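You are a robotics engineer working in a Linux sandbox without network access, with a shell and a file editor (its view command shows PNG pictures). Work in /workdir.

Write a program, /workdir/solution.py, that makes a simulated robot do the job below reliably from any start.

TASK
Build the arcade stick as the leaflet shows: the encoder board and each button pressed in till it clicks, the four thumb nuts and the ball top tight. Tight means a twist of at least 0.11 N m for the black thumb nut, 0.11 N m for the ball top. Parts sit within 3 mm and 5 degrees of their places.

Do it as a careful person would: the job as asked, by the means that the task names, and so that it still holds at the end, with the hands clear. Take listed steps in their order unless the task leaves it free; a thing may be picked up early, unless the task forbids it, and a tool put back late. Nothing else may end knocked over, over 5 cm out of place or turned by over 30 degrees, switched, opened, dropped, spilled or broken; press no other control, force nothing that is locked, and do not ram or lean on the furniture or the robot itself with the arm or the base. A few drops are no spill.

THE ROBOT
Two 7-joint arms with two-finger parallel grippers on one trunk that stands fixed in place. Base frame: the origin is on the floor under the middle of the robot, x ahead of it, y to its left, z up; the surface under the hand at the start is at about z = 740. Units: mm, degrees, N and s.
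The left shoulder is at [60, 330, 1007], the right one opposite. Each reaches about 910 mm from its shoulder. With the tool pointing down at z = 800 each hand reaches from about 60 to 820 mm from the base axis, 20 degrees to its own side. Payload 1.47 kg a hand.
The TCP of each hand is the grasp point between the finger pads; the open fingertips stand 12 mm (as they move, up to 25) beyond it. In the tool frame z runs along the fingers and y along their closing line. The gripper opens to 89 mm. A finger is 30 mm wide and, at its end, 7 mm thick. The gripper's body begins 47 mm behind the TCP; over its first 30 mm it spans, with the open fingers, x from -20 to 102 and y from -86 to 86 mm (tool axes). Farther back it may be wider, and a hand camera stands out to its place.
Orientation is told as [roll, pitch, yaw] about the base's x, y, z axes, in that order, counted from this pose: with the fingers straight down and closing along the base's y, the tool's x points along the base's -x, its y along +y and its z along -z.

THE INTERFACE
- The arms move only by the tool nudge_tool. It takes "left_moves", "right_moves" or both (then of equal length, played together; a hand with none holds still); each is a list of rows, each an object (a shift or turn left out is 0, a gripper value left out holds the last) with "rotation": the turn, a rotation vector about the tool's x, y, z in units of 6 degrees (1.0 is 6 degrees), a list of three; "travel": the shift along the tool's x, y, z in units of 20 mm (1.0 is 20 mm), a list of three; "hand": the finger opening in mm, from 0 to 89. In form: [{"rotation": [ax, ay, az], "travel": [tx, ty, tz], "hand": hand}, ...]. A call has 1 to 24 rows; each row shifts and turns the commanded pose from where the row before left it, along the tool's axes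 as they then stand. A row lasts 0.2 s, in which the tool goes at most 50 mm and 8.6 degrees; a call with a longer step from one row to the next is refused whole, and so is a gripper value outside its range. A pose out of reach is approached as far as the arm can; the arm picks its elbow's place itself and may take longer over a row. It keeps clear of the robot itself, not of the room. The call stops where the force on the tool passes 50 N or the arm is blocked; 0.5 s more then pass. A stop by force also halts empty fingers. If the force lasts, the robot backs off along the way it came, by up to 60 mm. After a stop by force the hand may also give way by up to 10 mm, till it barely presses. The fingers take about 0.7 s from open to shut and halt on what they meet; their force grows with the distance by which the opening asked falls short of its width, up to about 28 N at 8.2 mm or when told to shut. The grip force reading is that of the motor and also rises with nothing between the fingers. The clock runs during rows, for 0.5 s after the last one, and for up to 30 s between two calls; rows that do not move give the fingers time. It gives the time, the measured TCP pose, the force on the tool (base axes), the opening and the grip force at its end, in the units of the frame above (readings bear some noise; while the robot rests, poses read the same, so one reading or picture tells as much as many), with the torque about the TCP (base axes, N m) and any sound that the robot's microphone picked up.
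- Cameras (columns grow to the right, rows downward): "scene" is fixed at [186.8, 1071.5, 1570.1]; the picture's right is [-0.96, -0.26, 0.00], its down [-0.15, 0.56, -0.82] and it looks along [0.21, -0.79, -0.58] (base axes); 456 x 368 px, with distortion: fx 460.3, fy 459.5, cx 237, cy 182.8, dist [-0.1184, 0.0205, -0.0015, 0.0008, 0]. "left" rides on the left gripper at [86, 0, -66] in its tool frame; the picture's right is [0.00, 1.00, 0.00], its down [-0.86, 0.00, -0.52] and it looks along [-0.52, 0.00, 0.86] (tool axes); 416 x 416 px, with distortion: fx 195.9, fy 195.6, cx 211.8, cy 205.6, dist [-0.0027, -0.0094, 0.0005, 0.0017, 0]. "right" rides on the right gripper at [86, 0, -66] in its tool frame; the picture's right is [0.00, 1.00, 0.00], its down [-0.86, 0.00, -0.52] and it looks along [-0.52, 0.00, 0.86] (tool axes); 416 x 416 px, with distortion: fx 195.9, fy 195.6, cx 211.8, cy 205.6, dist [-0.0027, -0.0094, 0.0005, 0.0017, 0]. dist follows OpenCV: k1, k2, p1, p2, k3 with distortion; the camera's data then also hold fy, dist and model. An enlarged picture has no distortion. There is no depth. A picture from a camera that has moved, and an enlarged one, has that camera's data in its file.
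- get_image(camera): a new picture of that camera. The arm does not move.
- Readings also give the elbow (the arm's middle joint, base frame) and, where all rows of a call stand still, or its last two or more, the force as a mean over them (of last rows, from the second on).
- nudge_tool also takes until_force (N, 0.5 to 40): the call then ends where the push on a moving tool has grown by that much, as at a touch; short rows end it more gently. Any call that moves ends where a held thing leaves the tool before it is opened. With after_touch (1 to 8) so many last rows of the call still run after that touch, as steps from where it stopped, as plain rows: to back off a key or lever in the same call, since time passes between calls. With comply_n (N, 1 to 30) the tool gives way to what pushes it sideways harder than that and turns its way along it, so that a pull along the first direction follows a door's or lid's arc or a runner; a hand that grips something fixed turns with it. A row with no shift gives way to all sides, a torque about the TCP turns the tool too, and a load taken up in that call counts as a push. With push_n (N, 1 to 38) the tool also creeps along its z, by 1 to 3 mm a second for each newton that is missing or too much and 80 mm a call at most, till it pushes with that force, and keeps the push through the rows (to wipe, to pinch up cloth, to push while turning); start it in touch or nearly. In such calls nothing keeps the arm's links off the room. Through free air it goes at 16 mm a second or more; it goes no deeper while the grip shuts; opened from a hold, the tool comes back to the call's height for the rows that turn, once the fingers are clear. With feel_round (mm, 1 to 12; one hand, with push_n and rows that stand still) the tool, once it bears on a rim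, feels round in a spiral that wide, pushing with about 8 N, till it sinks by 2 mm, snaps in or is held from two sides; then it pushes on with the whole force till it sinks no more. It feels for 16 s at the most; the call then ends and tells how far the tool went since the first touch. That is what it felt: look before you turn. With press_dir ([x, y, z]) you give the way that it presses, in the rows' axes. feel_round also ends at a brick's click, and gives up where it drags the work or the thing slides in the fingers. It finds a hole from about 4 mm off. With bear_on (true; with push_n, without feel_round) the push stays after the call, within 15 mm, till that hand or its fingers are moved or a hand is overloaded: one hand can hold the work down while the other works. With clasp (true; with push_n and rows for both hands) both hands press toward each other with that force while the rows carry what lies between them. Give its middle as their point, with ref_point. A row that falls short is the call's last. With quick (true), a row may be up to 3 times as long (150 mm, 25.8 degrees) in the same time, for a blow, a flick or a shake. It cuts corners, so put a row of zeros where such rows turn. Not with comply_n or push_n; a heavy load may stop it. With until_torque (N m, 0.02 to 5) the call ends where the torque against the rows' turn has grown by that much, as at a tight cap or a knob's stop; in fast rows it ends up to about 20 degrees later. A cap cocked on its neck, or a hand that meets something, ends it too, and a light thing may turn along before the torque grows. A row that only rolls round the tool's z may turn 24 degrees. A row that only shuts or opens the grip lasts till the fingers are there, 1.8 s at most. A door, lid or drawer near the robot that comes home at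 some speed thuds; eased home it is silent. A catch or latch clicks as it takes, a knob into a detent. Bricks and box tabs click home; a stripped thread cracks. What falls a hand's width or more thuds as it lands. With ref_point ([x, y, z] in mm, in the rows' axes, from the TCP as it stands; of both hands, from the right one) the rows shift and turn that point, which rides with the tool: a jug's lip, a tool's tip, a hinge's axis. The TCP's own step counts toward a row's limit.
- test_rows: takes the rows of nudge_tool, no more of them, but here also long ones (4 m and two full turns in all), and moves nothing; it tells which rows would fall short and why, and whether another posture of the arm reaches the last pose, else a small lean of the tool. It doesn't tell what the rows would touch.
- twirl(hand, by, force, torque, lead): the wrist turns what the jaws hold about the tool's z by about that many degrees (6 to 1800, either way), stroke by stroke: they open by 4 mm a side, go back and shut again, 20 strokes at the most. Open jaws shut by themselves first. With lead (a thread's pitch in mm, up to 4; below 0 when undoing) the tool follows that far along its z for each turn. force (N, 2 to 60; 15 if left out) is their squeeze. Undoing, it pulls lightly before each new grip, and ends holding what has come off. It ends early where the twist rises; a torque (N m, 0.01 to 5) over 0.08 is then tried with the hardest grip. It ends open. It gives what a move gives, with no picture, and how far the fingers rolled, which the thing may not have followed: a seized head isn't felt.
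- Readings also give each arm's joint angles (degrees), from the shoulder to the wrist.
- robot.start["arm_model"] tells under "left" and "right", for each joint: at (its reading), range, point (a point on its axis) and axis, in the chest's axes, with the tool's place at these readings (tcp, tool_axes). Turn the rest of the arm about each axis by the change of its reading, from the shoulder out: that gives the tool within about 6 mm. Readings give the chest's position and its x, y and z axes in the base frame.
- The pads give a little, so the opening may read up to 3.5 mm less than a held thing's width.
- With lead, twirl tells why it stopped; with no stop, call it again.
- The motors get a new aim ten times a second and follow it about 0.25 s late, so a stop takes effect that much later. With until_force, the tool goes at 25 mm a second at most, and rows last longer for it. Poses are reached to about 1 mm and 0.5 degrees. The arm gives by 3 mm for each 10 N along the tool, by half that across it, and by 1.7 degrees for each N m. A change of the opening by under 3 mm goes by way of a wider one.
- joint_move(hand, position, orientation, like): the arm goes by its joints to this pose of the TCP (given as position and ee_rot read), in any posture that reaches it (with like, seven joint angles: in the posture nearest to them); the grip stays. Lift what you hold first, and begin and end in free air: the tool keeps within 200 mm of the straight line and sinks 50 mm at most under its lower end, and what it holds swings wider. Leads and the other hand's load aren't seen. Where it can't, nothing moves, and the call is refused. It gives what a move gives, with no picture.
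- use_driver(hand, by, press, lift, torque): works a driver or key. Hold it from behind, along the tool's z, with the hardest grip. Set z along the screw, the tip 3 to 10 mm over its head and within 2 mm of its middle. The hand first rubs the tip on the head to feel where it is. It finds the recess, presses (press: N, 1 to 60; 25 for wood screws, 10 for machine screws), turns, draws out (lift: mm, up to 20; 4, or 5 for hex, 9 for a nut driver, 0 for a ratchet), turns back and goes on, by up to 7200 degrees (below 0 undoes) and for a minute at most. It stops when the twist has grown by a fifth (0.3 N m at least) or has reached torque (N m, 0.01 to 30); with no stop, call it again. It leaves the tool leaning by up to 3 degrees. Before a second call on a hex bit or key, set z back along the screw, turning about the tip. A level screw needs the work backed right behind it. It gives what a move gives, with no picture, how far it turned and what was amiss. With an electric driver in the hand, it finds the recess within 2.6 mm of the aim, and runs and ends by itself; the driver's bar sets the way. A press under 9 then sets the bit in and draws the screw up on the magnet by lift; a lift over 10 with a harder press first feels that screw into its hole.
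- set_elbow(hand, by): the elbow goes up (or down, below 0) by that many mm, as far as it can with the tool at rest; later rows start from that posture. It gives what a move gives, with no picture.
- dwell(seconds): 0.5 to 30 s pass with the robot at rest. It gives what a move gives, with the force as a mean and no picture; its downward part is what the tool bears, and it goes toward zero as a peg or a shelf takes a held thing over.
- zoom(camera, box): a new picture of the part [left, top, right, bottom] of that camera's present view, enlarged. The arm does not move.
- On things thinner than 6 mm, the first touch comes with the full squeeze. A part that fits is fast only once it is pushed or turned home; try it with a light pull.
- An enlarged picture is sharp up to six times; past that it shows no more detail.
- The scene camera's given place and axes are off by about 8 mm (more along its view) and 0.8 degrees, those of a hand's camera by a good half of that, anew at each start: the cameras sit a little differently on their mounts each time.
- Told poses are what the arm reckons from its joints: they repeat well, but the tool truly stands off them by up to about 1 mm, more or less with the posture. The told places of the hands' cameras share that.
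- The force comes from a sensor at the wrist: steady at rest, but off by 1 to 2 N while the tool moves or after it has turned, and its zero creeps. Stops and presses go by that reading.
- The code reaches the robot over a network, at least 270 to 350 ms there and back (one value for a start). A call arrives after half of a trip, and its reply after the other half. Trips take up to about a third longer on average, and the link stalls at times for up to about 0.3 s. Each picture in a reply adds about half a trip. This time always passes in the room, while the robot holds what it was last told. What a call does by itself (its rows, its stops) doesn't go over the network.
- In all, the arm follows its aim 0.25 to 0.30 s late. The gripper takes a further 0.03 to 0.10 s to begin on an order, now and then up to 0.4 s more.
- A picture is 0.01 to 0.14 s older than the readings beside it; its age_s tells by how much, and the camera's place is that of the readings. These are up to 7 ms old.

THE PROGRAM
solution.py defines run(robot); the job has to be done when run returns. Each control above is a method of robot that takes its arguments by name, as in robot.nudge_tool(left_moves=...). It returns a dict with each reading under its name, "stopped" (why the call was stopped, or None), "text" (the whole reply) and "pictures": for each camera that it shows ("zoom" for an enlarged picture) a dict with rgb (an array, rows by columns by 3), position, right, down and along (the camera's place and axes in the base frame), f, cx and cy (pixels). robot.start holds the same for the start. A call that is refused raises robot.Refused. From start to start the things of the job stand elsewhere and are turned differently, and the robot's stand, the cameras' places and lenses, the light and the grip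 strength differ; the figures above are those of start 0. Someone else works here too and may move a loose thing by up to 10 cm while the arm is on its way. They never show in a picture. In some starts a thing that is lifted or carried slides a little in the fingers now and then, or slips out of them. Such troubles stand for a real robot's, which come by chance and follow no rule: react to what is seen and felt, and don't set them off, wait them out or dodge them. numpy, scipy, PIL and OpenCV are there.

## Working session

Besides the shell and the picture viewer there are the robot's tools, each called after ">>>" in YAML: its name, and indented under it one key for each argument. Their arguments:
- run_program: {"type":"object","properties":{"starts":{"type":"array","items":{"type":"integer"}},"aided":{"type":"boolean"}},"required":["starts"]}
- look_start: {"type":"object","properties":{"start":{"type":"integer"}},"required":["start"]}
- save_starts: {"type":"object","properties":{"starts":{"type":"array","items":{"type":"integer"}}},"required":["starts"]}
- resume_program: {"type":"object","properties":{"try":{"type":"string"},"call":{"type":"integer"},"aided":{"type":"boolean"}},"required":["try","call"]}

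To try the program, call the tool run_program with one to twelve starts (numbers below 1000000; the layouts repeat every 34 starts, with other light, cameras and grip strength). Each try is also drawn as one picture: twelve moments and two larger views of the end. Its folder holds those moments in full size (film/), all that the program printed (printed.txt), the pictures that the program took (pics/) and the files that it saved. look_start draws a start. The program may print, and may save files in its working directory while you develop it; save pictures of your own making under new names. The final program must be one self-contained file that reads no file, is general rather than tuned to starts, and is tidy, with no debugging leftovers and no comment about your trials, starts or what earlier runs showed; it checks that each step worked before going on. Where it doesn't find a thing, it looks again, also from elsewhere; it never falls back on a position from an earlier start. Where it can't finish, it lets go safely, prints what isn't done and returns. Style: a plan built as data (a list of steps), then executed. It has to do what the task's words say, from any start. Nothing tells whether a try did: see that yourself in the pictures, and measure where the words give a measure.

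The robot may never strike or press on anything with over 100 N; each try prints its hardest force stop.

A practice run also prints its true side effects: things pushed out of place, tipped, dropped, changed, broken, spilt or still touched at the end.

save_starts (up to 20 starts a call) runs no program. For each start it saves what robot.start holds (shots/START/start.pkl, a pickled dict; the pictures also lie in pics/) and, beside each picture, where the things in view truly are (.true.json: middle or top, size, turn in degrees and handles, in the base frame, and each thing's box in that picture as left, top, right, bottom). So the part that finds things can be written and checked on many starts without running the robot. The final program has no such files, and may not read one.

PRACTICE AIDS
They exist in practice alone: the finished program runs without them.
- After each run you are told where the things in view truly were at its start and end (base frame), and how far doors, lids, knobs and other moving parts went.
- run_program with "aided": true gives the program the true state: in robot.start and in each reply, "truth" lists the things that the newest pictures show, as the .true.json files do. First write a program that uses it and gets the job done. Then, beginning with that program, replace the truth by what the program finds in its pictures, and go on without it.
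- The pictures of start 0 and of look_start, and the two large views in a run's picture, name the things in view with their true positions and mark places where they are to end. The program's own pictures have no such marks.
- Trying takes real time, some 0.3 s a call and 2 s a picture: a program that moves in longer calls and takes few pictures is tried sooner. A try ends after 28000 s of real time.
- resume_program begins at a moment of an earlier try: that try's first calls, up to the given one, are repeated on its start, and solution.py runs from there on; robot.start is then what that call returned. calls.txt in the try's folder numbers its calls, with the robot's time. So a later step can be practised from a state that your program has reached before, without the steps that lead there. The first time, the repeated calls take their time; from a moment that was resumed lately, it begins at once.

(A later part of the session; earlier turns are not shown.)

```bash
cd /workdir && cat src/40_arm.py src/45_room.py
```

```text
# ---------------------------------------------------------------- arms

JOINT_LOW = vec(-170, -63, -170, 28, -160, -85, -171)
JOINT_HIGH = vec(170, 110, 170, 177.5, 160, 170, 171)


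class Trouble(Exception):
    """Something did not go as it should; the step may be tried again."""


class NoWay(Trouble):
    """The arm cannot go there; nothing has moved."""


class Lost(Trouble):
    """A part is nowhere on the table."""


class Missing(Trouble):
    """A part has gone astray near a place; the step must begin anew."""

    def __init__(self, text, place):
        super().__init__(text)
        self.place = place


def fingertip(opening):
    """How far the fingertips stand beyond the TCP: they swing on their links."""
    return np.sqrt(54.7 ** 2 - (opening / 2 - 9.5) ** 2) - 29.5


def rows_of(path):
    changes = [a.inv @ b for a, b in zip(path, path[1:])]
    return [{"travel": (change.p / 20).tolist(), "rotation": (turn_of(change.R) / 6).tolist()} for change in changes]


class Chain:
    """An arm's kinematics, with the elbow kept in an upright plane."""

    def __init__(self, model, chest):
        self.at, self.points, self.axes = vec(*model["at"]), chest(model["point"]), unit(model["axis"] @ chest.R.T)
        self.tool = chest @ Pose(vec(*model["tcp"]), vec(*model["tool_axes"]).T)
        self.shoulder = self.points[0]
        self.corner = vec(-np.inf, -np.inf)

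    def forward(self, joints):
        link, points, axes = Pose(np.zeros(3)), [], []
        for point, axis, change in zip(self.points, self.axes, joints - self.at):
            points.append(link(point))
            axes.append(link.R @ axis)
            link = link @ Pose(np.zeros(3)).turned(turn(axis * change), point)
        return link @ self.tool, np.array(points), np.array(axes)

    def wrist_roll(self, joints):
        """How far the last joint has turned the tool about its z."""
        return joints[6] * np.sign(self.axes[6] @ self.tool.axis)

    def wall_gap(self, points):
        """What the elbow and the wrist among the joints' points leave free to the room's corner."""
        return (points[3:5, :2] - self.corner).min() - 100

    def within_reach(self, pose):
        wrist = pose(Z * -247) - self.shoulder
        return norm(wrist) < 718 and norm(wrist[:2]) > 200

    def solve(self, pose):
        """Joint angles that reach the pose with room to spare, or None."""
        if not self.within_reach(pose):
            return None
        bearing, sense, free = heading(pose(Z * -247) - self.shoulder), np.sign(self.axes[0, 2]), [0, 1, 3, 4, 5, 6]
        joints = vec(sense * bearing, 10, 0, 120, 0, 50, sense * (180 - (pose.yaw - bearing) % 360))
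        for _ in range(25):
            tool, points, axes = self.forward(joints)
            miss = np.r_[(pose.p - tool.p) / 300, cv2.Rodrigues(pose.R @ tool.R.T)[0].ravel()]
            if np.abs(miss).max() < 1e-3:
                joints[6] = wrap(joints[6])
                fits = (joints > JOINT_LOW).all() and (joints < JOINT_HIGH).all() and self.wall_gap(points) > 0
                return joints if fits else None
            jacobian = np.vstack([np.cross(axes, tool.p - points).T / 300, axes.T])[:, free]
            step = np.degrees(np.linalg.solve(jacobian.T @ jacobian + 1e-3 * np.eye(6), jacobian.T @ miss))
            joints[free] += step * min(1, 25 / np.abs(step).max())
        return None


class Arm:
    """One arm with its gripper and camera."""

    def __init__(self, robot, name):
        start = robot.start
        self.robot, self.name = robot, name
        self.chain = Chain(start["arm_model"][name], Pose(vec(*start["chest position"]), vec(*start["chest axes"]).T))
        self.side = np.sign(self.chain.shoulder[1])
        self.skew = Pose(np.zeros(3))       # where this arm takes the case to be, in the frame that both agree on
        self.mount = np.zeros(7)
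        self.camera_bias = np.zeros(6)
        self.held, self.clicked, self.parked = None, False, False
        self.note(start)
        self.aim = self.pose

    def note(self, reply):
        def reading(key):
            return np.array(reply[f"{self.name}_{key}"], float)
        attitude = Rotation.from_euler("xyz", reading("ee_rot"), degrees=True).as_matrix()
        self.pose = Pose(reading("position"), attitude @ TOOL_DOWN)
        self.opening, self.joints = float(reading("gripper_width")), reading("joint angles")
        self.stopped, self.text = reply["stopped"], reply["text"]
        self.jolted = "left the tool" in (self.stopped or "")
        self.clicked |= bool(re.search("heard:.*(snap|click)", self.text))

    def call(self, control, aim=None, **arguments):
        try:
            reply = getattr(self.robot, control)(**arguments)
        except self.robot.Refused as refusal:
            raise NoWay(f"{control} was refused: {refusal}") from None
        self.note(reply)
        self.keep_aim(aim or self.pose)
        if self.held and self.opening < 4:
            lost, self.held = self.held, None
            raise Missing(f"the {lost.kind.name} has slipped out of the fingers", self.pose.p)
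        return reply

    def keep_aim(self, aim):
        """Follows the commanded pose, from which the next rows count."""
        self.parked = False
        self.aim = Pose(self.pose.p if self.stopped or norm(aim.p - self.pose.p) > 12 else aim.p,
                        self.pose.R if aim.turn_to(self.pose) > 1.5 else aim.R)

    def play(self, rows, aim=None, **options):
        self.call("nudge_tool", aim, **{f"{self.name}_moves": rows}, **options)

    def move(self, *poses, step=45.0, opening=None, **options):
        """Goes through the poses on straight lines; tells whether nothing stopped it."""
        grip = {} if opening is None else {"hand": float(opening)}
        for _ in range(40):
            path = [self.aim]
            for pose in poses:
                path += between(path[-1], pose, step, 8.0)
            part = path[:25]
            self.play([row | grip for row in rows_of(part)], part[-1], **options)
            if self.stopped and not self.jolted:
                break
            poses = path[self.nearest(part):] if self.jolted else path[25:]
            if not poses:
                return True
        return False

    def nearest(self, poses):
        return np.argmin([norm(pose.p - self.pose.p) + pose.turn_to(self.pose) for pose in poses])

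    def swing_to(self, pose):
        """Goes by the joints, through free air; with a load in short stages, so that it is never fast."""
        joints = self.chain.solve(pose)
        if joints is None:
            raise NoWay("a pose is out of reach")
        stages = int(np.abs(joints - self.joints).max() / 18) if self.held else 0
        for stage in np.linspace(self.joints, joints, stages + 2)[1:-1]:
            with contextlib.suppress(NoWay):
                self.set_joints(self.chain.forward(stage)[0], stage)
        self.set_joints(pose, joints)

    def set_joints(self, pose, joints):
        for _ in range(3):
            self.call("joint_move", pose, hand=self.name, position=pose.p.tolist(),
                      orientation=roll_pitch_yaw(pose.R @ TOOL_DOWN), like=joints.tolist())
            if not self.jolted:
                break
        if self.stopped:
            raise Trouble(f"the {self.name} arm was stopped: {self.stopped}")

    def roll(self, by):
        count = int(abs(by) / 22) + 1
        self.play([{"rotation": [0, 0, float(by / count / 6)]}] * count, self.aim @ Pose(np.zeros(3), turn(Z * by)))

    def go(self, *poses, **options):
        """A move that nothing should stop."""
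        if len(poses) == 1 and norm(poses[0].p - self.aim.p) < 0.2 and poses[0].turn_to(self.aim) < 0.2:
            return
        if not self.move(*poses, **options):
            raise Trouble(f"the {self.name} arm was stopped: {self.stopped}")

    def home_in(self, *poses, **options):
        """Goes to each pose in turn, making good what it was off before."""
        for pose in poses:
            self.aim = Pose(self.pose.p, self.aim.R)
            self.go(pose, **options)

    def feel(self, pose, step=1.0, force=2.0):
        """Goes toward the pose till it is held up twice at one place; tells how far it fell short."""
        way, short = unit(pose.p - self.aim.p), np.inf
        for _ in range(8):
            arrived = self.move(pose, step=step, until_force=force)
            before, short = short, (pose.p - self.pose.p) @ way
            if arrived or short < 0.7 or before - short < 0.7:
                break
        return short

    def grip(self, opening):
        self.play([{"hand": float(np.clip(opening, 0, 89))}], self.aim)

    def take(self, thing, width):
        """Shuts the fingers on the thing."""
        self.grip(0)
        if not -4 < self.opening - width < 3:
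            raise Missing(f"the fingers did not close on the {thing.kind.name}", thing.pose.p)
        hold = self.pose.inv @ thing.pose
        if thing.kind is SLEEVE and hold.axis[2] > 0.7:     # it is the same either way up
            hold = hold.varied(FREE[3] * 180)
        self.held = replace(thing, pose=hold + -Y * hold.p[1])

    def release(self, by=6.0):
        self.held = None
        self.grip(self.opening + by)

    def halfway(self, end):
        """A station on the joints' way to the pose, at which the tool has not sunk."""
        joints = self.chain.solve(end)
        middle = end if joints is None else self.chain.forward((self.joints + joints) / 2)[0]
        return middle + Z * max(0, (self.pose.p + end.p)[2] / 2 - middle.p[2])

    def effort(self, *poses):
        """How far the joints must go to the first of the poses; infinite if they cannot go through them all."""
        way = []
        for pose in poses:
            joints = self.chain.solve(pose)
            if joints is None or (way and np.abs(joints - way[-1]).max() > 100):
                return np.inf
            way.append(joints)
        return np.abs(way[0] - self.joints).max() + 3 * max(0, abs(way[-1][6]) - 100)

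    def look(self, point=None, width=0.0):
        """A picture that many mm wide round the point, or of all that the fingers leave free."""
        lens = self.robot.start["pictures"][self.name]
        side = lens["rgb"].shape[1]
        middle, half = vec(side / 2, 0), side * (width or 0.28)
        if point is not None:
            local = (self.pose @ CAMERA.varied(self.mount[:6])).inv(point)
            half = np.clip(width / 2 * lens["f"] / local[2], side / 13, side / 2)
            middle = local[:2] / local[2] * lens["f"] + [lens["cx"], lens["cy"]]
        half = int(half)
        u, v = (int(value) for value in np.clip(middle, half, side - half))
        picture = self.robot.zoom(camera=self.name, box=[u - half, v - half, u + half, v + half])["pictures"]["zoom"]
        axes = Rotation.from_matrix(np.column_stack([picture["right"], picture["down"], picture["along"]]))
        tool = Pose(vec(*picture["position"]), axes.as_matrix()) @ CAMERA.inv
        return View(picture, tool.varied(-self.camera_bias), self.mount)


# ---------------------------------------------------------------- keeping clear

@cache
def hand_points(opening):
    """Points on the outside of the hand in the tool frame, and the margin that each one needs."""
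    half, tip = opening / 2, fingertip(opening)

    def mirrored(xs, ys, zs):
        return [(x, s * y, z) for x in xs for y in ys for z in zs for s in (-1, 1)]
    fingers = (mirrored((-15.7, -10, -5, 0, 5, 10, 15.7), (half, half + 6.5), (tip,))
               + mirrored((-15.7, 15.7), (half, half + 6.5), (tip - 12, tip - 25, tip - 38))
               + mirrored((-8, 0, 8), (half + 12.5,), (tip - 7, tip - 22, tip - 38)))
    body = (mirrored((-15, 15), (half + 18,), (tip - 42,)) + mirrored((-7, 7), (half + 32, half + 47), (tip - 55,))
            + mirrored((-30, -15, 0, 15, 30), (8, 24, 46), (-47,)) + mirrored((-64, -48), (6, 18), (-78,))
            + mirrored((70, 86, 102), (6, 17), (-56,)) + mirrored((112,), (17,), (-85,))
            + mirrored((-64, 45), (35,), (-130, -250)))
    return np.array(fingers + body, float), np.repeat([0.0, 6.0], [len(fingers), len(body)])


def clearance(blocks, pose, opening):
    """The least gap between the hand and the blocks, up to 30 mm."""
    points, margins = hand_points(round(opening))
    points = pose(points)
    lowest = points[:, 2].min()
    return min([30.0] + [(block.distance(points) - margins).min() for block in blocks
                         if block.top > lowest - 36 and block.aside(pose.p) < 200])


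def swing_gap(arm, route, blocks):
    """The least gap that the arm leaves when its joints take it evenly from pose to pose of the route."""
    gap, start = np.inf, arm.joints
    for end in map(arm.chain.solve, route):
        if end is None:
            return -np.inf
        for joints in np.linspace(start, end, int(np.abs(end - start).max() / 15) + 6)[1:]:
            tool, points, _ = arm.chain.forward(joints)
            gap = min(gap, arm.chain.wall_gap(points), clearance(blocks, tool, arm.opening))
        start = end
    return gap


def low_over(blocks, poses, arm):
    """The poses at the heights at which the hand and its load just pass the blocks, rising and sinking only once."""
    hand, margins = hand_points(round(arm.opening))
    heights = []
    for pose in poses:
        load = replace(arm.held, pose=pose @ arm.held.pose)
        points = np.vstack([pose(hand), load.foot])
        reach = 8 + np.r_[margins, norm((load.hull - load.foot)[:, :2]).max()]
        heights.append(max((block.top + 9 + pose.p[2] - points[block.aside(points) < reach, 2]).max(initial=0) for block in blocks))
    heights = maximum_filter1d(heights, 3)
    heights = np.minimum(np.maximum.accumulate(heights), np.maximum.accumulate(heights[::-1])[::-1])
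    return [Pose(vec(*pose.p[:2], height), pose.R) for pose, height in zip(poses, heights)]


class Room:
    """The table as far as it is known: the work mat's fixtures round the case, and the parts."""

    def __init__(self, case, arms):
        self.case = self.mat = case
        self.columns = [Block(Pose(arm.chain.shoulder + Z * 400), radius=70) for arm in arms]
        self.loose, self.fitted = [], {}
        self.changed = []       # places round which something has moved
        self.empty = []         # places where a guess came to nothing
        for arm in arms:
            arm.chain.corner = case([*CORNER, 0])[:2]

    def box(self, xs, ys, top):
        return Block(self.mat @ Pose(vec(np.mean(xs), np.mean(ys), top)), (np.ptp(xs) / 2, np.ptp(ys) / 2))

    @property
    def closed(self):
        return any(thing.kind is PANEL for thing in self.fitted.values())

    @property
    def likely(self):
        return [thing for thing in self.loose if thing.score > (0.45 if thing.kind in SMALL_PARTS else 0.55)]

    @property
    def grounds(self):
        """What a part can lie on: the case, the mat and the table."""
        return [Block(self.case + Z * (DECK if self.closed else FLOOR), CASE_HALF),
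                self.box(*MAT_EXTENT, MAT), self.box(*TABLE_EXTENT, TABLE)]

    @property
    def holes(self):
        """The button holes that are open in the deck."""
        places = [self.case([*hole, DECK]) for hole in sum(LARGE_HOLES.values(), SMALL_HOLES)] * self.closed
        return [Block(Pose(place), radius=15) for place in places
                if all(norm(thing.pose.p - place) > 10 for thing in self.fitted.values() if thing.kind.profile)]

    @property
    def walls(self):
        if self.closed:
            return self.grounds[:1]
        ends = corners(CASE_HALF[0] - 8, CASE_HALF[1] - 8)
        return [Block(self.case @ Pose((a + b) / 2), np.abs(a - b)[:2] / 2 + 8) for a, b in zip(ends, np.roll(ends, 1, 0))] + [
            Block(self.case @ Pose(vec(*SHAFT, -33)), (30, 30))]

    def levels(self, point):
        """The heights at which something may rest near the point."""
        blocks = self.grounds + [self.box(*stand) for stand in STANDS]
        cover = max((block.top for block in blocks if block.aside(point) < -14), default=0)
        sunk = [self.case.p[2] + DECK - BUTTON_DEPTH] * any(hole.aside(point) < -5 for hole in self.holes)
        return [block.top for block in blocks if block.aside(point) < 14 and block.top >= cover] + sunk

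    def foot_of(self, view, point):
        """Where a small thing would stand that is seen in the direction of the point."""
        for ground in self.grounds:
            place = view.on_level(view.project(point), ground.top + 8)
            if ground.aside(place) < 0:
                return place - Z * 8
        return None

    def obstacles(self, target=None):
        """All that stands on the mat or round it, but the target; what stands round it begins beyond the target."""
        own = self.mat.inv(target.hull) if target else np.zeros((1, 3))
        low, high = own.min(0), own.max(0)
        leaflet = max(MAT_EXTENT[0][1], high[0] + 12)
        blocks = [self.box((leaflet + 20 * k, 700), LEAFLET_SPAN, MAT + 25 * k + 15) for k in range(10)]
        blocks += [self.box(TABLE_EXTENT[0], (-900, min(TRAY_EDGE, low[1] + 4)), TABLE + 40),
                   self.box(TABLE_EXTENT[0], (max(BASKET_EDGE, high[1] - 4), 900), TABLE + 60),
                   self.box((-900, 900), (-1200, CORNER[1] + 15), 2000),
                   *self.walls, *self.columns]
        blocks += [Block(self.case @ Pose(vec(*stud, 12)), radius=3) for stud in STUDS]
        blocks += [self.box(*stand) for stand in STANDS]
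        things = self.likely + list(self.fitted.values())
        return blocks + [block for thing in things if thing is not target for block in thing.blocks]

    def blocks(self, target=None):
        return self.grounds + self.obstacles(target)

    def hides(self, thing, eye):
        """Whether much of the thing is hidden from that place."""
        sight = np.linspace(thing.hull, eye, 40)[2:]
        return np.mean(np.any([block.distance(sight) < 0 for block in self.obstacles(thing)], axis=(0, 1))) > 0.4

    def above(self, pose, held=None):
        """The tool's pose, raised till the hand and its load are higher than all parts."""
        points = hand_points(20)[0] if held is None else np.vstack([hand_points(20)[0], held.hull])
        ceiling = max([self.case.p[2] + 42] + [thing.hull[:, 2].max() for thing in self.fitted.values()]) + 10
        return pose + Z * max(0, ceiling - pose(points)[:, 2].min())

    def overhang(self, thing):
        """The shift that takes the thing from under the rims of the tray and the basket."""
        ys = self.mat.inv(thing.hull)[:, 1]
        return self.mat.R[:, 1] * np.clip(max(0, TRAY_EDGE - ys.min()) + min(0, BASKET_EDGE - ys.max()), -6, 6)

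    def ways(self, start, end, radius):
        """Lines over the table for a load of that radius, first those on which it would come to least harm if it fell."""
        def risk(line):
            edges = [np.abs(block.aside(line)) for block in self.grounds[1:]]
            perils = [block.aside(line) for block in 2 * (self.walls + self.holes) + self.grounds[:1]]
            return len(line) + np.sum(np.less(edges + perils, radius + 4))

        ring, own = vec(*CASE_HALF, 0) + radius + 18, self.case.inv(end)
        side = np.argmax((np.abs(own) - ring)[:2])
        own[side] = np.copysign(ring[side], own[side])
        stations, lines = self.case(corners(*ring[:2])), []
        for count, gate in itertools.product(range(3), ([], [self.case(own)])):
            for stops in itertools.permutations(stations, count):
                ends = [start, *stops, *gate, end]
                lines.append(np.vstack([start] + [np.linspace(a, b, int(norm((b - a)[:2]) / 16) + 2)[1:]
                                                  for a, b in zip(ends, ends[1:])]))
        return sorted(lines, key=risk)

    def move_case(self, case):
        for thing in self.fitted.values():
            thing.pose = case @ self.case.inv @ thing.pose
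        self.case = case

    def is_fitted(self, thing):
        """Whether the thing is likely no more than a part that has been fitted."""
        alike = [other for other in self.fitted.values() if other.kind in (thing.kind, NUT, LARGE, SMALL)
                 and (thing.colour == other.colour or thing.colour not in HUES or not thing.kind.colours)]
        return any(norm((thing.pose.p - other.pose.p)[:2]) < (other.kind.size[0] / 2 if other.kind.profile else 10)
                   for other in alike)

    def note(self, thing):
        """Enters a guess at a loose part, unless a better one of its class is in its place."""
        kinds = SMALL_PARTS if thing.kind in SMALL_PARTS else [thing.kind]
        rivals = [other for other in self.loose if other.kind in kinds and other.overlaps(thing)]
        if all(thing.score > other.score for other in rivals) and not self.is_fitted(thing):
            self.loose = [other for other in self.loose if other not in rivals] + [thing]

    def settle(self, thing):
        """Enters a part that is known for sure, in the stead of all guesses that it rules out."""
        def ruled_out(other):
            if other.kind is thing.kind and thing.kind not in SMALL_PARTS:
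                return True
            if other.score >= SURE:
                return norm(other.pose.p - thing.pose.p) < 10
            return other.overlaps(thing) and (other.kind in SMALL_PARTS or other.score < 0.55)
        thing.score = SURE
        self.loose = [other for other in self.loose if not ruled_out(other)] + [thing]

    def forget(self, thing):
        self.loose = [other for other in self.loose if other is not thing]

    def scan(self, view):
        """Enters all that looks like a part in a view from above."""
        feet = [self.foot_of(view, place) for place in blobs(view, self.mat.p[2] + MAT + 8)]
        things = [single_thing(view, kind, self.mat.p[2] + level) for kind, levels in SINGLE_LEVELS.items()
                  if all(thing.kind is not kind for thing in self.fitted.values()) for level in levels]
        leaflet = self.box((LEAFLET_FOOT, 900), LEAFLET_SPAN, TABLE)
        covers = [leaflet] + [Block(self.case, CASE_HALF)] * (not self.closed) + [
            thing.blocks[0] for thing in things + self.loose if thing.kind is PANEL and thing.score > 0.5]
        feet = [foot for foot in feet if foot is not None and all(cover.aside(foot) > 0 for cover in covers)]
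        things += [small_thing(view, foot) for foot in feet]
        if not self.fitted:
            chips = [foot for foot in feet if np.sum(norm(feet - foot) < 42) > 2
                     and colour_at(view, foot + Z * 8, 7) in ("black", "blue")]
            things += [recognise([view], [BOARD], foot, reach=14) for foot in chips]
        for thing in sorted(things, key=doubt):
            thing.score *= 0.7 ** sum(norm((place - thing.pose.p)[:2]) < 9 for place in self.empty)
            if thing.kind in (LEVER, WASHER) and norm(self.case.inv(thing.pose.p)[:2] - SHAFT) < 30:
                thing.score *= 0.6      # their empty seats look much like them
            if thing.score > 0.33 and self.grounds[-1].aside(thing.pose.p) < 0 < leaflet.aside(thing.pose.p):
                self.note(thing)
```

```bash
cd /workdir && cat src/50_grasp.py src/60_finder.py
```

```text
# ---------------------------------------------------------------- grasps

PAD = 15.7          # half the width of a finger
HAND_GAP = 1.2      # what each of two hands leaves free beside a part's waist
ASIDES = (0, 6, -6, 11, -11)    # how far off the middle of the pads a part may be held
BALL_TILT = 30      # how far the hand may lean to take or leave a ball that has rolled


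@dataclass(eq=False)
class Grasp:
    pose: Pose
    width: float
    cost: float
    opening: float = 0.0
    gap: float = 0.0


def lying_holds(thing):
    """A round part on its side is held with one end sticking out for the other hand, or if need be by both ends."""
    kind, pose = thing.kind, thing.pose
    for end, depth in itertools.product((-1, 1), (6, 4.5, 3)):
        along = pose.axis * end
        closing = unit(np.cross(along, Z))
        axes = np.column_stack([along, closing, np.cross(along, closing)])
        for shift in (0, 6) if kind is SLEEVE else (0,):
            tips = pose(Z * kind.waist) + axes @ [PAD + HAND_GAP + shift, 0, depth]
            yield 1.5 * (end + 1) * (kind is not SLEEVE) + 6 - depth + shift / 3, axes, tips, kind.width(end)
        axes = down(heading(closing))
        for aside in ASIDES:
            yield 20 - depth + abs(aside) / 5, axes, pose.p + axes @ [aside, 0, depth], kind.size[2] + 1


def holds(thing):
    """The ways to hold the thing: cost, tool axes, the point between the fingertips, and its width there."""
    kind, pose = thing.kind, thing.pose
    if kind is BALL:
        pose = Pose(pose.p, swing(Z, pose.axis, BALL_TILT))
    elif thing.lies and kind.profile:
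        yield from lying_holds(thing)
        return
    leans = (0, 10, -10, 20, -20) + (-35, 55) * bool(pose.axis[2] < 0.7) + (90, -90) * bool(pose.axis[2] < 0.5)
    for yaw, aside in itertools.product(range(90, 450, kind.symmetry or 15), ASIDES):
        cost = 0 if aside == 0 else 3 + abs(aside) / 5
        if pose.axis[2] < 0 and kind.profile:
            axes = pose.R @ turn(Z * yaw)
            yield cost, axes, pose(Z * (kind.waist - HAND_GAP)) + axes[:, 0] * aside, kind.width(-1)
            continue
        for (rise, z), lean in itertools.product(enumerate(np.linspace(*kind.grip_z, 3)), leans):
            axes = pose.R @ down(yaw, lean)
            if axes[2, 2] < -0.5:
                yield cost + 1.2 * rise + abs(lean) / 4, axes, pose(Z * z) + axes[:, 0] * aside, kind.width(1)


def best_grasp(arm, thing, blocks, failed):
    """The grasp that is plainest and keeps clearest of the blocks, unlike those that failed; None if out of reach."""
    grasps, best = [], None
    for cost, axes, tips, width in holds(thing):
        grasps += [Grasp(Pose(tips - axes[:, 2] * fingertip(width), axes), width, cost + extra, width + play)
                   for play, extra in ((11, 0), (7, 1), (4, 2.5))]
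    for grasp in sorted(grasps, key=lambda g: g.cost):
        if best and grasp.cost >= best.cost:
            break
        if not arm.chain.within_reach(grasp.pose):
            continue
        grasp.gap = clearance(blocks, grasp.pose, grasp.opening)
        grasp.cost += max(0, 3.5 - grasp.gap) ** 2 / 2
        grasp.cost += 5 * sum(norm(pose.p - grasp.pose.p) < 15 and abs(pose.R[:, 1] @ grasp.pose.R[:, 1]) > 0.85
                              for pose in failed)
        if best is None or grasp.cost < best.cost:
            grasp.cost += arm.effort(grasp.pose + (Z * 85 - grasp.pose.axis * 30), grasp.pose) / 200
            if grasp.cost < (best.cost if best else np.inf):
                best = grasp
    return best


def hook(side, roll, along, yaw):
    """The tool's pose in the panel's frame, and its opening, with a long edge caught between its slanted fingers."""
    opening = (3.7 + 7 * np.cos(np.radians(roll))) / np.sin(np.radians(roll))
    axes = turn(Y * side * roll) @ down(yaw)
    lower_pad = vec(0, np.sign(axes[0, 1]) * side * opening / 2, fingertip(opening) - 7)
    return Pose(vec(side * CASE_HALF[0], along, -1.5) - axes @ lower_pad, axes), opening


class Clasp:
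    """Both hands on the panel's long edges, each gap mm outside its edge."""
    OPEN, SHUT = 5.0, -3.0
    BALANCE = 4.5       # where the panel's weight acts, along its y

    def __init__(self, arms, panel, route, blocks):
        """Chooses how to hook on so that the hands keep clear and can follow the route."""
        self.arms, self.panel, self.gap, options = arms, panel, self.OPEN, []
        for shift in (0, 8, -8):
            hooks = [self.best_hook(arm, self.BALANCE + shift, route, blocks) for arm in arms]
            options.append((sum(grasp.cost for grasp in hooks) + abs(shift) / 4, hooks))
        self.hooks = dict(zip(arms, min(options, key=lambda option: option[0])[1]))

    def best_hook(self, arm, along, route, blocks):
        side, grasps = np.sign(self.panel.R[1, 0] + 0.5 * self.panel.R[0, 0]) * arm.side, []
        for roll, yaw in itertools.product((22, 26, 18, 30), (90, 270)):
            pose, opening = hook(side, roll, along, yaw)
            if arm.effort(*(place @ pose for place in route)) < np.inf:
                gap = clearance(blocks, self.panel @ (pose + X * side * self.OPEN), opening)
                grasps.append(Grasp(pose, 0, abs(roll - 22) / 4 + max(0, 3.5 - gap) ** 2, opening, gap))
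        if not grasps:
            raise Trouble("the panel's way is out of reach")
        return min(grasps, key=lambda grasp: grasp.cost)

    def tool(self, arm, panel=None, gap=None):
        pose = self.hooks[arm].pose
        return (panel or self.panel) @ (pose + X * np.sign(pose.p[0]) * (self.gap if gap is None else gap))

    def move(self, panel, gap, step, **options):
        """Takes both hands along with the panel's pose; tells whether nothing stopped them."""
        path = between(self.panel, panel, step, 2.5, int(abs(gap - self.gap)))
        states, first = list(zip(path, np.linspace(self.gap, gap, len(path) + 1)[1:])), self.arms[0]
        while part := states[:24]:
            ways = {arm: [self.tool(arm, *state) for state in part] for arm in self.arms}
            rows = {f"{arm.name}_moves": rows_of([arm.aim] + way) for arm, way in ways.items()}
            reply = first.call("nudge_tool", **rows, **options)
            for arm, way in ways.items():
                arm.note(reply)
                arm.keep_aim(way[-1])
            if first.stopped:
                self.panel, self.gap = part[first.nearest(ways[first])]
                self.panel += Z * np.mean([arm.pose.p[2] - self.tool(arm).p[2] for arm in self.arms])
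                return False
            (self.panel, self.gap), states = part[-1], states[24:]
        return True

    def go(self, panel, gap, step):
        """A move that nothing should stop. If the panel rattles in the fingers, it goes on when it is seen there."""
        for _ in range(8):
            if self.move(panel, gap, step):
                return
            if not self.arms[0].jolted or not self.bears_panel():
                break
        raise Trouble(f"the hands were stopped with the panel: {self.arms[0].stopped}")

    def lower(self, panel, step, force):
        for _ in range(8):
            if self.move(panel, self.SHUT, step, until_force=force) or not self.arms[0].jolted:
                return

    def bears_panel(self):
        seen = self.sight(self.panel)
        return seen.score > 0.2 and abs(seen.pose.p[2] - self.panel.p[2]) < 4

    def sight(self, panel):
        """The panel as both cameras see it near that pose."""
        views = [arm.look(panel(Y * 50 * np.sign(self.hooks[arm].pose.R[1, 0])), 220) for arm in self.arms]
        return refine(views, Thing(PANEL, panel), FREE, (6, 3, 1.6, 0.9))


# ---------------------------------------------------------------- looking about

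RIM_HEIGHT = 740 - TABLE
SURVEY = [(x, y, 350) for x, y in ((115, -335), (-120, -335), (-120, -55), (-120, 235), (115, 235), (115, -55))]
SEARCH = [(x, y, 290) for y in (-400, -200, 0, 200, 370) for x in (-170, 0, 190)]


def proof_needed(thing):
    """The score from which on a thing is believed; many edges look like a lying part that has no colour."""
    return 0.47 if thing.lies and thing.kind.profile and thing.colour not in HUES else 0.38


class Finder:
    """Moves the hands' cameras about and keeps the model of the room up to date."""

    def __init__(self, robot):
        self.arms = Arm(robot, "left"), Arm(robot, "right")
        self.room = None

    def other(self, arm):
        return self.arms[arm is self.arms[0]]

    def by_reach(self, *places):
        """The arms in the order in which they suit the first place, and the others if they can."""
        def strain(arm):
            strains = [abs(norm((place - arm.chain.shoulder)[:2]) - 460) for place in places]
            return max(150, strains[0], min(max(strains), 240)) + strains[0] / 100 + 20 * arm.parked
        return sorted(self.arms, key=strain)

    def use(self, arm):
        """Gives that arm the table to itself."""
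        self.park(self.other(arm))
        return arm

    def park(self, arm):
        if not arm.parked:
            self.travel(arm, Pose(arm.chain.shoulder + [350, 25 + 65 * arm.side, 300], down(180)))
            arm.parked = True

    def rise(self, arm):
        arm.go(self.room.above(arm.aim, arm.held), step=20)

    def travel(self, arm, pose, target=None, opening=None):
        """Goes over everything on the table to the pose, or to the first place above it that is as high."""
        blocks, end = self.room.blocks(target), self.room.above(pose, arm.held)
        self.rise(arm)
        straight = between(arm.aim, end, 30, 8)
        if len(straight) > 4 or abs(arm.joints[2]) > 25 or any(clearance(blocks, place, 60) < 0 for place in straight[:-1]):
            self.swing_over(arm, end, blocks)
        arm.go(end, step=30, opening=opening)
        if opening is not None and abs(arm.opening - opening) > 1:
            arm.grip(opening)
        if norm(arm.pose.p - end.p) > 6:
            raise NoWay(f"the {arm.name} arm falls short of a pose")

    def swing_over(self, arm, end, blocks):
        """Goes by the joints to the pose or to just above it, by the first route that is clear and that the robot takes."""
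        start, hub = arm.pose, arm.chain.shoulder + [340, -130 * arm.side, 20]
        routes = [[end], [arm.halfway(end), end], [start + Z * 70, end + Z * 70], [Pose(hub, start.R), end],
                  [Pose(hub, end.R), end], [Pose(hub, start.R), Pose(hub, end.R), end], [Pose(hub, down(180)), end]]
        least = min(6, arm.chain.wall_gap(arm.chain.forward(arm.joints)[1]),
                    *(clearance(blocks, place, arm.opening) for place in (start, end))) - 3
        for route in routes:
            if swing_gap(arm, route, blocks) > least:
                with contextlib.suppress(NoWay):
                    return [arm.swing_to(place) for place in route]
        raise NoWay(f"the {arm.name} arm finds no clear way")

    def view_from(self, arm, point, height, slant=0, leans=(13, 0, 26, -12), yaws=range(0, 360, 30), target=None):
        """Brings the camera that high over the point and slant aside; tells whether the arm can."""
        blocks, options = self.room.obstacles(target), []
        near = sorted((block for block in blocks if block.aside(point) > 0), key=lambda block: block.aside(point))[:6]
        for (rank, lean), yaw, aside in itertools.product(enumerate(leans), yaws, {slant, 0.7 * slant}):
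            axes, eye = down(yaw, lean), point + turn(Z * yaw) @ [-aside, 0, height]
            pose = self.room.above(Pose(eye - axes @ CAMERA.p, axes))
            sight = np.linspace(point + Z * 2, eye, 40)[:20]
            free = min(block.aside(sight[sight[:, 2] < block.top]).min(initial=20) for block in near) if slant > 0 else 20
            options.append((150 * rank + 6 * abs(slant - aside) + 40 * (20 - free) + pose.turn_to(arm.pose), pose))
        fits = (pose for _, pose in sorted(options, key=lambda option: option[0])
                if clearance(blocks, pose, 80) > 6 and arm.effort(pose) < np.inf)
        for pose in itertools.islice(fits, 4):
            with contextlib.suppress(NoWay):
                self.travel(arm, pose, target, opening=80)
                return True
        return False

    def find_case(self):
        """Finds the case in a wide view, and at which end the lever's seat is."""
        arm, axes = self.use(self.arms[0]) if self.room else self.arms[0], down(180, 13)
        for x, y in ((460, 110), (400, 300), (560, 110)):
            arm.swing_to(Pose(vec(x, y, RIM_HEIGHT + 315) - axes @ CAMERA.p, axes))
            view = arm.look(None, 0.5)
            case, score = search_level(view, RIM, RIM_HEIGHT, range(-90, 90, 3), 3.0, view.rgb @ MAT_TINT)
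            if score > 0.6:
                view, shifts = arm.look(case.p, 300), grid_of((6, 1), (6, 1), 0, 0, 0, 0)
                ends = [Thing(LEVER_SEAT, case.varied(vec(0, 0, 0, 0, 0, yaw))) for yaw in (0, 180)]
                return max(ends, key=lambda end: best_change([view], end, shifts).score).pose
        raise Trouble("the case is not to be seen")

    def calibrate(self, arm):
        """Finds how the camera sits on the hand from views of the case's rim, and feels that rim's height."""
        case, views, biases = self.room.case, [], []
        bearing = heading(case.p - arm.chain.shoulder)
        arm.mount, arm.camera_bias = np.zeros(7), np.zeros(6)
        for yaw, lean, slant in ((180, 13, 0), (120, 30, -30), (45, 13, 0), (240, 0, 30), (315, 13, 0)):
            if any(self.view_from(self.use(arm), case.p, 260, slant, (lean, lean + 10, lean - 10), [bearing + turned])
                   for turned in (yaw, (yaw + 180) / 2)):
                views.append(arm.look(case.p, 340))
                biases.append(views[-1].tool.p - arm.pose.p)
        if len(views) < 3:
            raise Trouble("the case cannot be seen from enough sides")
        arm.mount, case, share = calibrate(views, case)
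        if share < 0.5:
            raise Trouble("the views of the case do not agree")
        bias = np.mean(biases, axis=0)
        rim = self.probe(arm, case([2 - CASE_HALF[0], 30 * arm.side, 0]) - bias, 8, 8)
        if abs(rim) > 5:
            raise Trouble("the case's rim is not where it was seen")
        arm.camera_bias[:3] = bias - Z * rim
        return case + -arm.camera_bias[:3]

    def probe(self, arm, point, above, below):
        """Feels with shut fingers how far over the point the first thing is, between these limits."""
        poses = sorted((Pose(point + Z * fingertip(0), down(yaw)) for yaw in arm.aim.yaw + np.arange(0, 360, 45)),
                       key=arm.pose.turn_to)
        pose = next((pose for pose in poses if arm.effort(pose) < np.inf), poses[0])
        self.travel(arm, pose + Z * (above + 5), opening=0)
        arm.home_in(pose + Z * (above + 2), step=10)
        return arm.feel(pose + Z * -below) - below

    def watch_case(self, arm):
        """Follows the case, which may have been shifted."""
        room = self.room
        if self.view_from(self.use(arm), room.case.p, 260):
            rise = Z * (DECK if room.closed else -1)
            seen = refine([arm.look(room.case.p, 340)], Thing(OUTLINE, room.case @ arm.skew + rise), LEVEL, (4, 2, 1))
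            if seen.score < 0.55:
                view = arm.look(None, 0.5)
                pose, _ = search_level(view, OUTLINE.marks, seen.pose.p[2], room.case.yaw + np.arange(-45, 46, 3), 3.0)
                seen = refine([arm.look(pose.p, 340)], Thing(OUTLINE, pose), LEVEL, (6, 3, 2, 1))
            if seen.score > 0.55:
                room.move_case((seen.pose + -rise) @ arm.skew.inv)

    def scan(self, x, y, height):
        point = self.room.mat([x, y, MAT])
        for arm, yaws in itertools.product(self.by_reach(point + Y * 60), (range(0, 360, 90), range(0, 360, 30))):
            if self.view_from(self.use(arm), point, height, leans=(13, 4, 22), yaws=yaws):
                return self.room.scan(arm.look())
        return None

    def inspect(self, arm, guess):
        """What two close views show in the place of the guess, or None."""
        kind, room = guess.kind, self.room
        kinds = [kind] if kind not in SMALL_PARTS else list(dict.fromkeys([kind] + lookalikes(guess.colour)))
        width, height = max(110 if kind.profile else 150, 1.2 * max(kind.size) + 40), 300 if kind is PANEL else 215
        if not self.view_from(self.use(arm), guess.foot, height, target=guess):
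            return None
        top = arm.look(guess.pose.p, width)
        if kind is PANEL:
            thing = single_thing(top, kind, guess.foot[2])
        else:
            feet = [vec(*guess.foot[:2], level) for level in room.levels(guess.foot)
                    if abs(level - guess.foot[2]) > 5 and guess.score < SURE]
            thing = min((recognise([top], kinds, foot, reach=16) for foot in [guess.foot] + feet), key=doubt)
        if thing.score < 0.3 or not self.view_from(arm, thing.foot, height - 10, 135, (0, 12, -12), target=guess):
            return None
        views = [top, arm.look(thing.pose.p, width)]
        if kind is PANEL:
            thing = refine(views, thing, FREE, (8, 4, 2, 1))
        else:
            seats = [guess.foot[2]] * (guess in room.fitted.values())
            thing = recognise(views, kinds, thing.foot, room.levels(thing.foot) + seats, reach=8)
        if thing.kind is BALL:
            unmoved = kind is BALL and norm(thing.pose.p - guess.pose.p) < 4
            thing = with_hole(views, thing) or replace(thing, pose=Pose(thing.pose.p, (guess if unmoved else thing).pose.R))
        return thing if thing.score > 0.3 and thing.colour in (thing.kind.colours or [thing.colour]) else None

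    def confirm(self, guess, *places, strict=True):
        """Replaces a guess at a loose part by what is really there, seen by the arm that suits the places."""
        thing = self.inspect(self.by_reach(guess.pose.p, *places)[0], guess)
        self.room.forget(guess)
        if thing and not self.room.is_fitted(thing) and thing.score > proof_needed(thing) - 0.08 * (not strict):
            self.room.settle(thing)
            return thing
        self.room.empty.append(guess.pose.p)
        self.room.changed += [guess.pose.p] * bool(guess.score > 0.6)
        return None

    def best_guess(self, kind, colour):
        """The loose thing that is most likely such a part, or None. One that has fallen on the case goes first."""
        def promise(thing):
            if thing.matches(kind, colour):
                return thing.score + (thing.score > 0.55 and room.grounds[0].aside(thing.pose.p) < 0)
            alike = thing.score < SURE and thing.kind in SMALL_PARTS and thing.colour in ([colour] if colour else kind.colours)
            return 0.8 * thing.score * alike

        room = self.room
        while room.changed:
            self.scan(*np.clip(room.mat.inv(room.changed.pop()), min(SEARCH), max(SEARCH)))
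        return max(filter(promise, room.loose), key=promise, default=None)

    def find(self, kind, colour, *places):
        """Such a loose part, freshly seen. Where none is known, it looks over the table again."""
        for viewpoints, strict in ((SEARCH, True), (SURVEY + SEARCH, False)):
            last = self.room.mat.inv(min(self.arms, key=lambda arm: arm.parked).pose.p)
            for viewpoint in [None] + sorted(viewpoints, key=lambda point: norm(point[:2] - last[:2])):
                if viewpoint:
                    self.scan(*viewpoint)
                while guess := self.best_guess(kind, colour):
                    thing = self.confirm(guess, *places, strict=strict)
                    if thing and thing.matches(kind, colour):
                        return thing
            self.room.empty.clear()
        raise Lost(f"no {colour} {kind.name} is to be found".replace("  ", " "))

    def look_round(self, ball):
        """Seeks the hole of a ball that may have rolled, from low views on four sides."""
        arm = self.use(self.by_reach(ball.pose.p)[0])
        for yaw in range(0, 360, 90):
            if self.view_from(arm, ball.foot, 170, 220, (-12, 0), (yaw - 20, yaw, yaw + 20), ball):
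                if seen := with_hole([arm.look(ball.pose.p, 110)], ball):
                    ball.pose = Pose(ball.pose.p, seen.pose.R)
                    return
```

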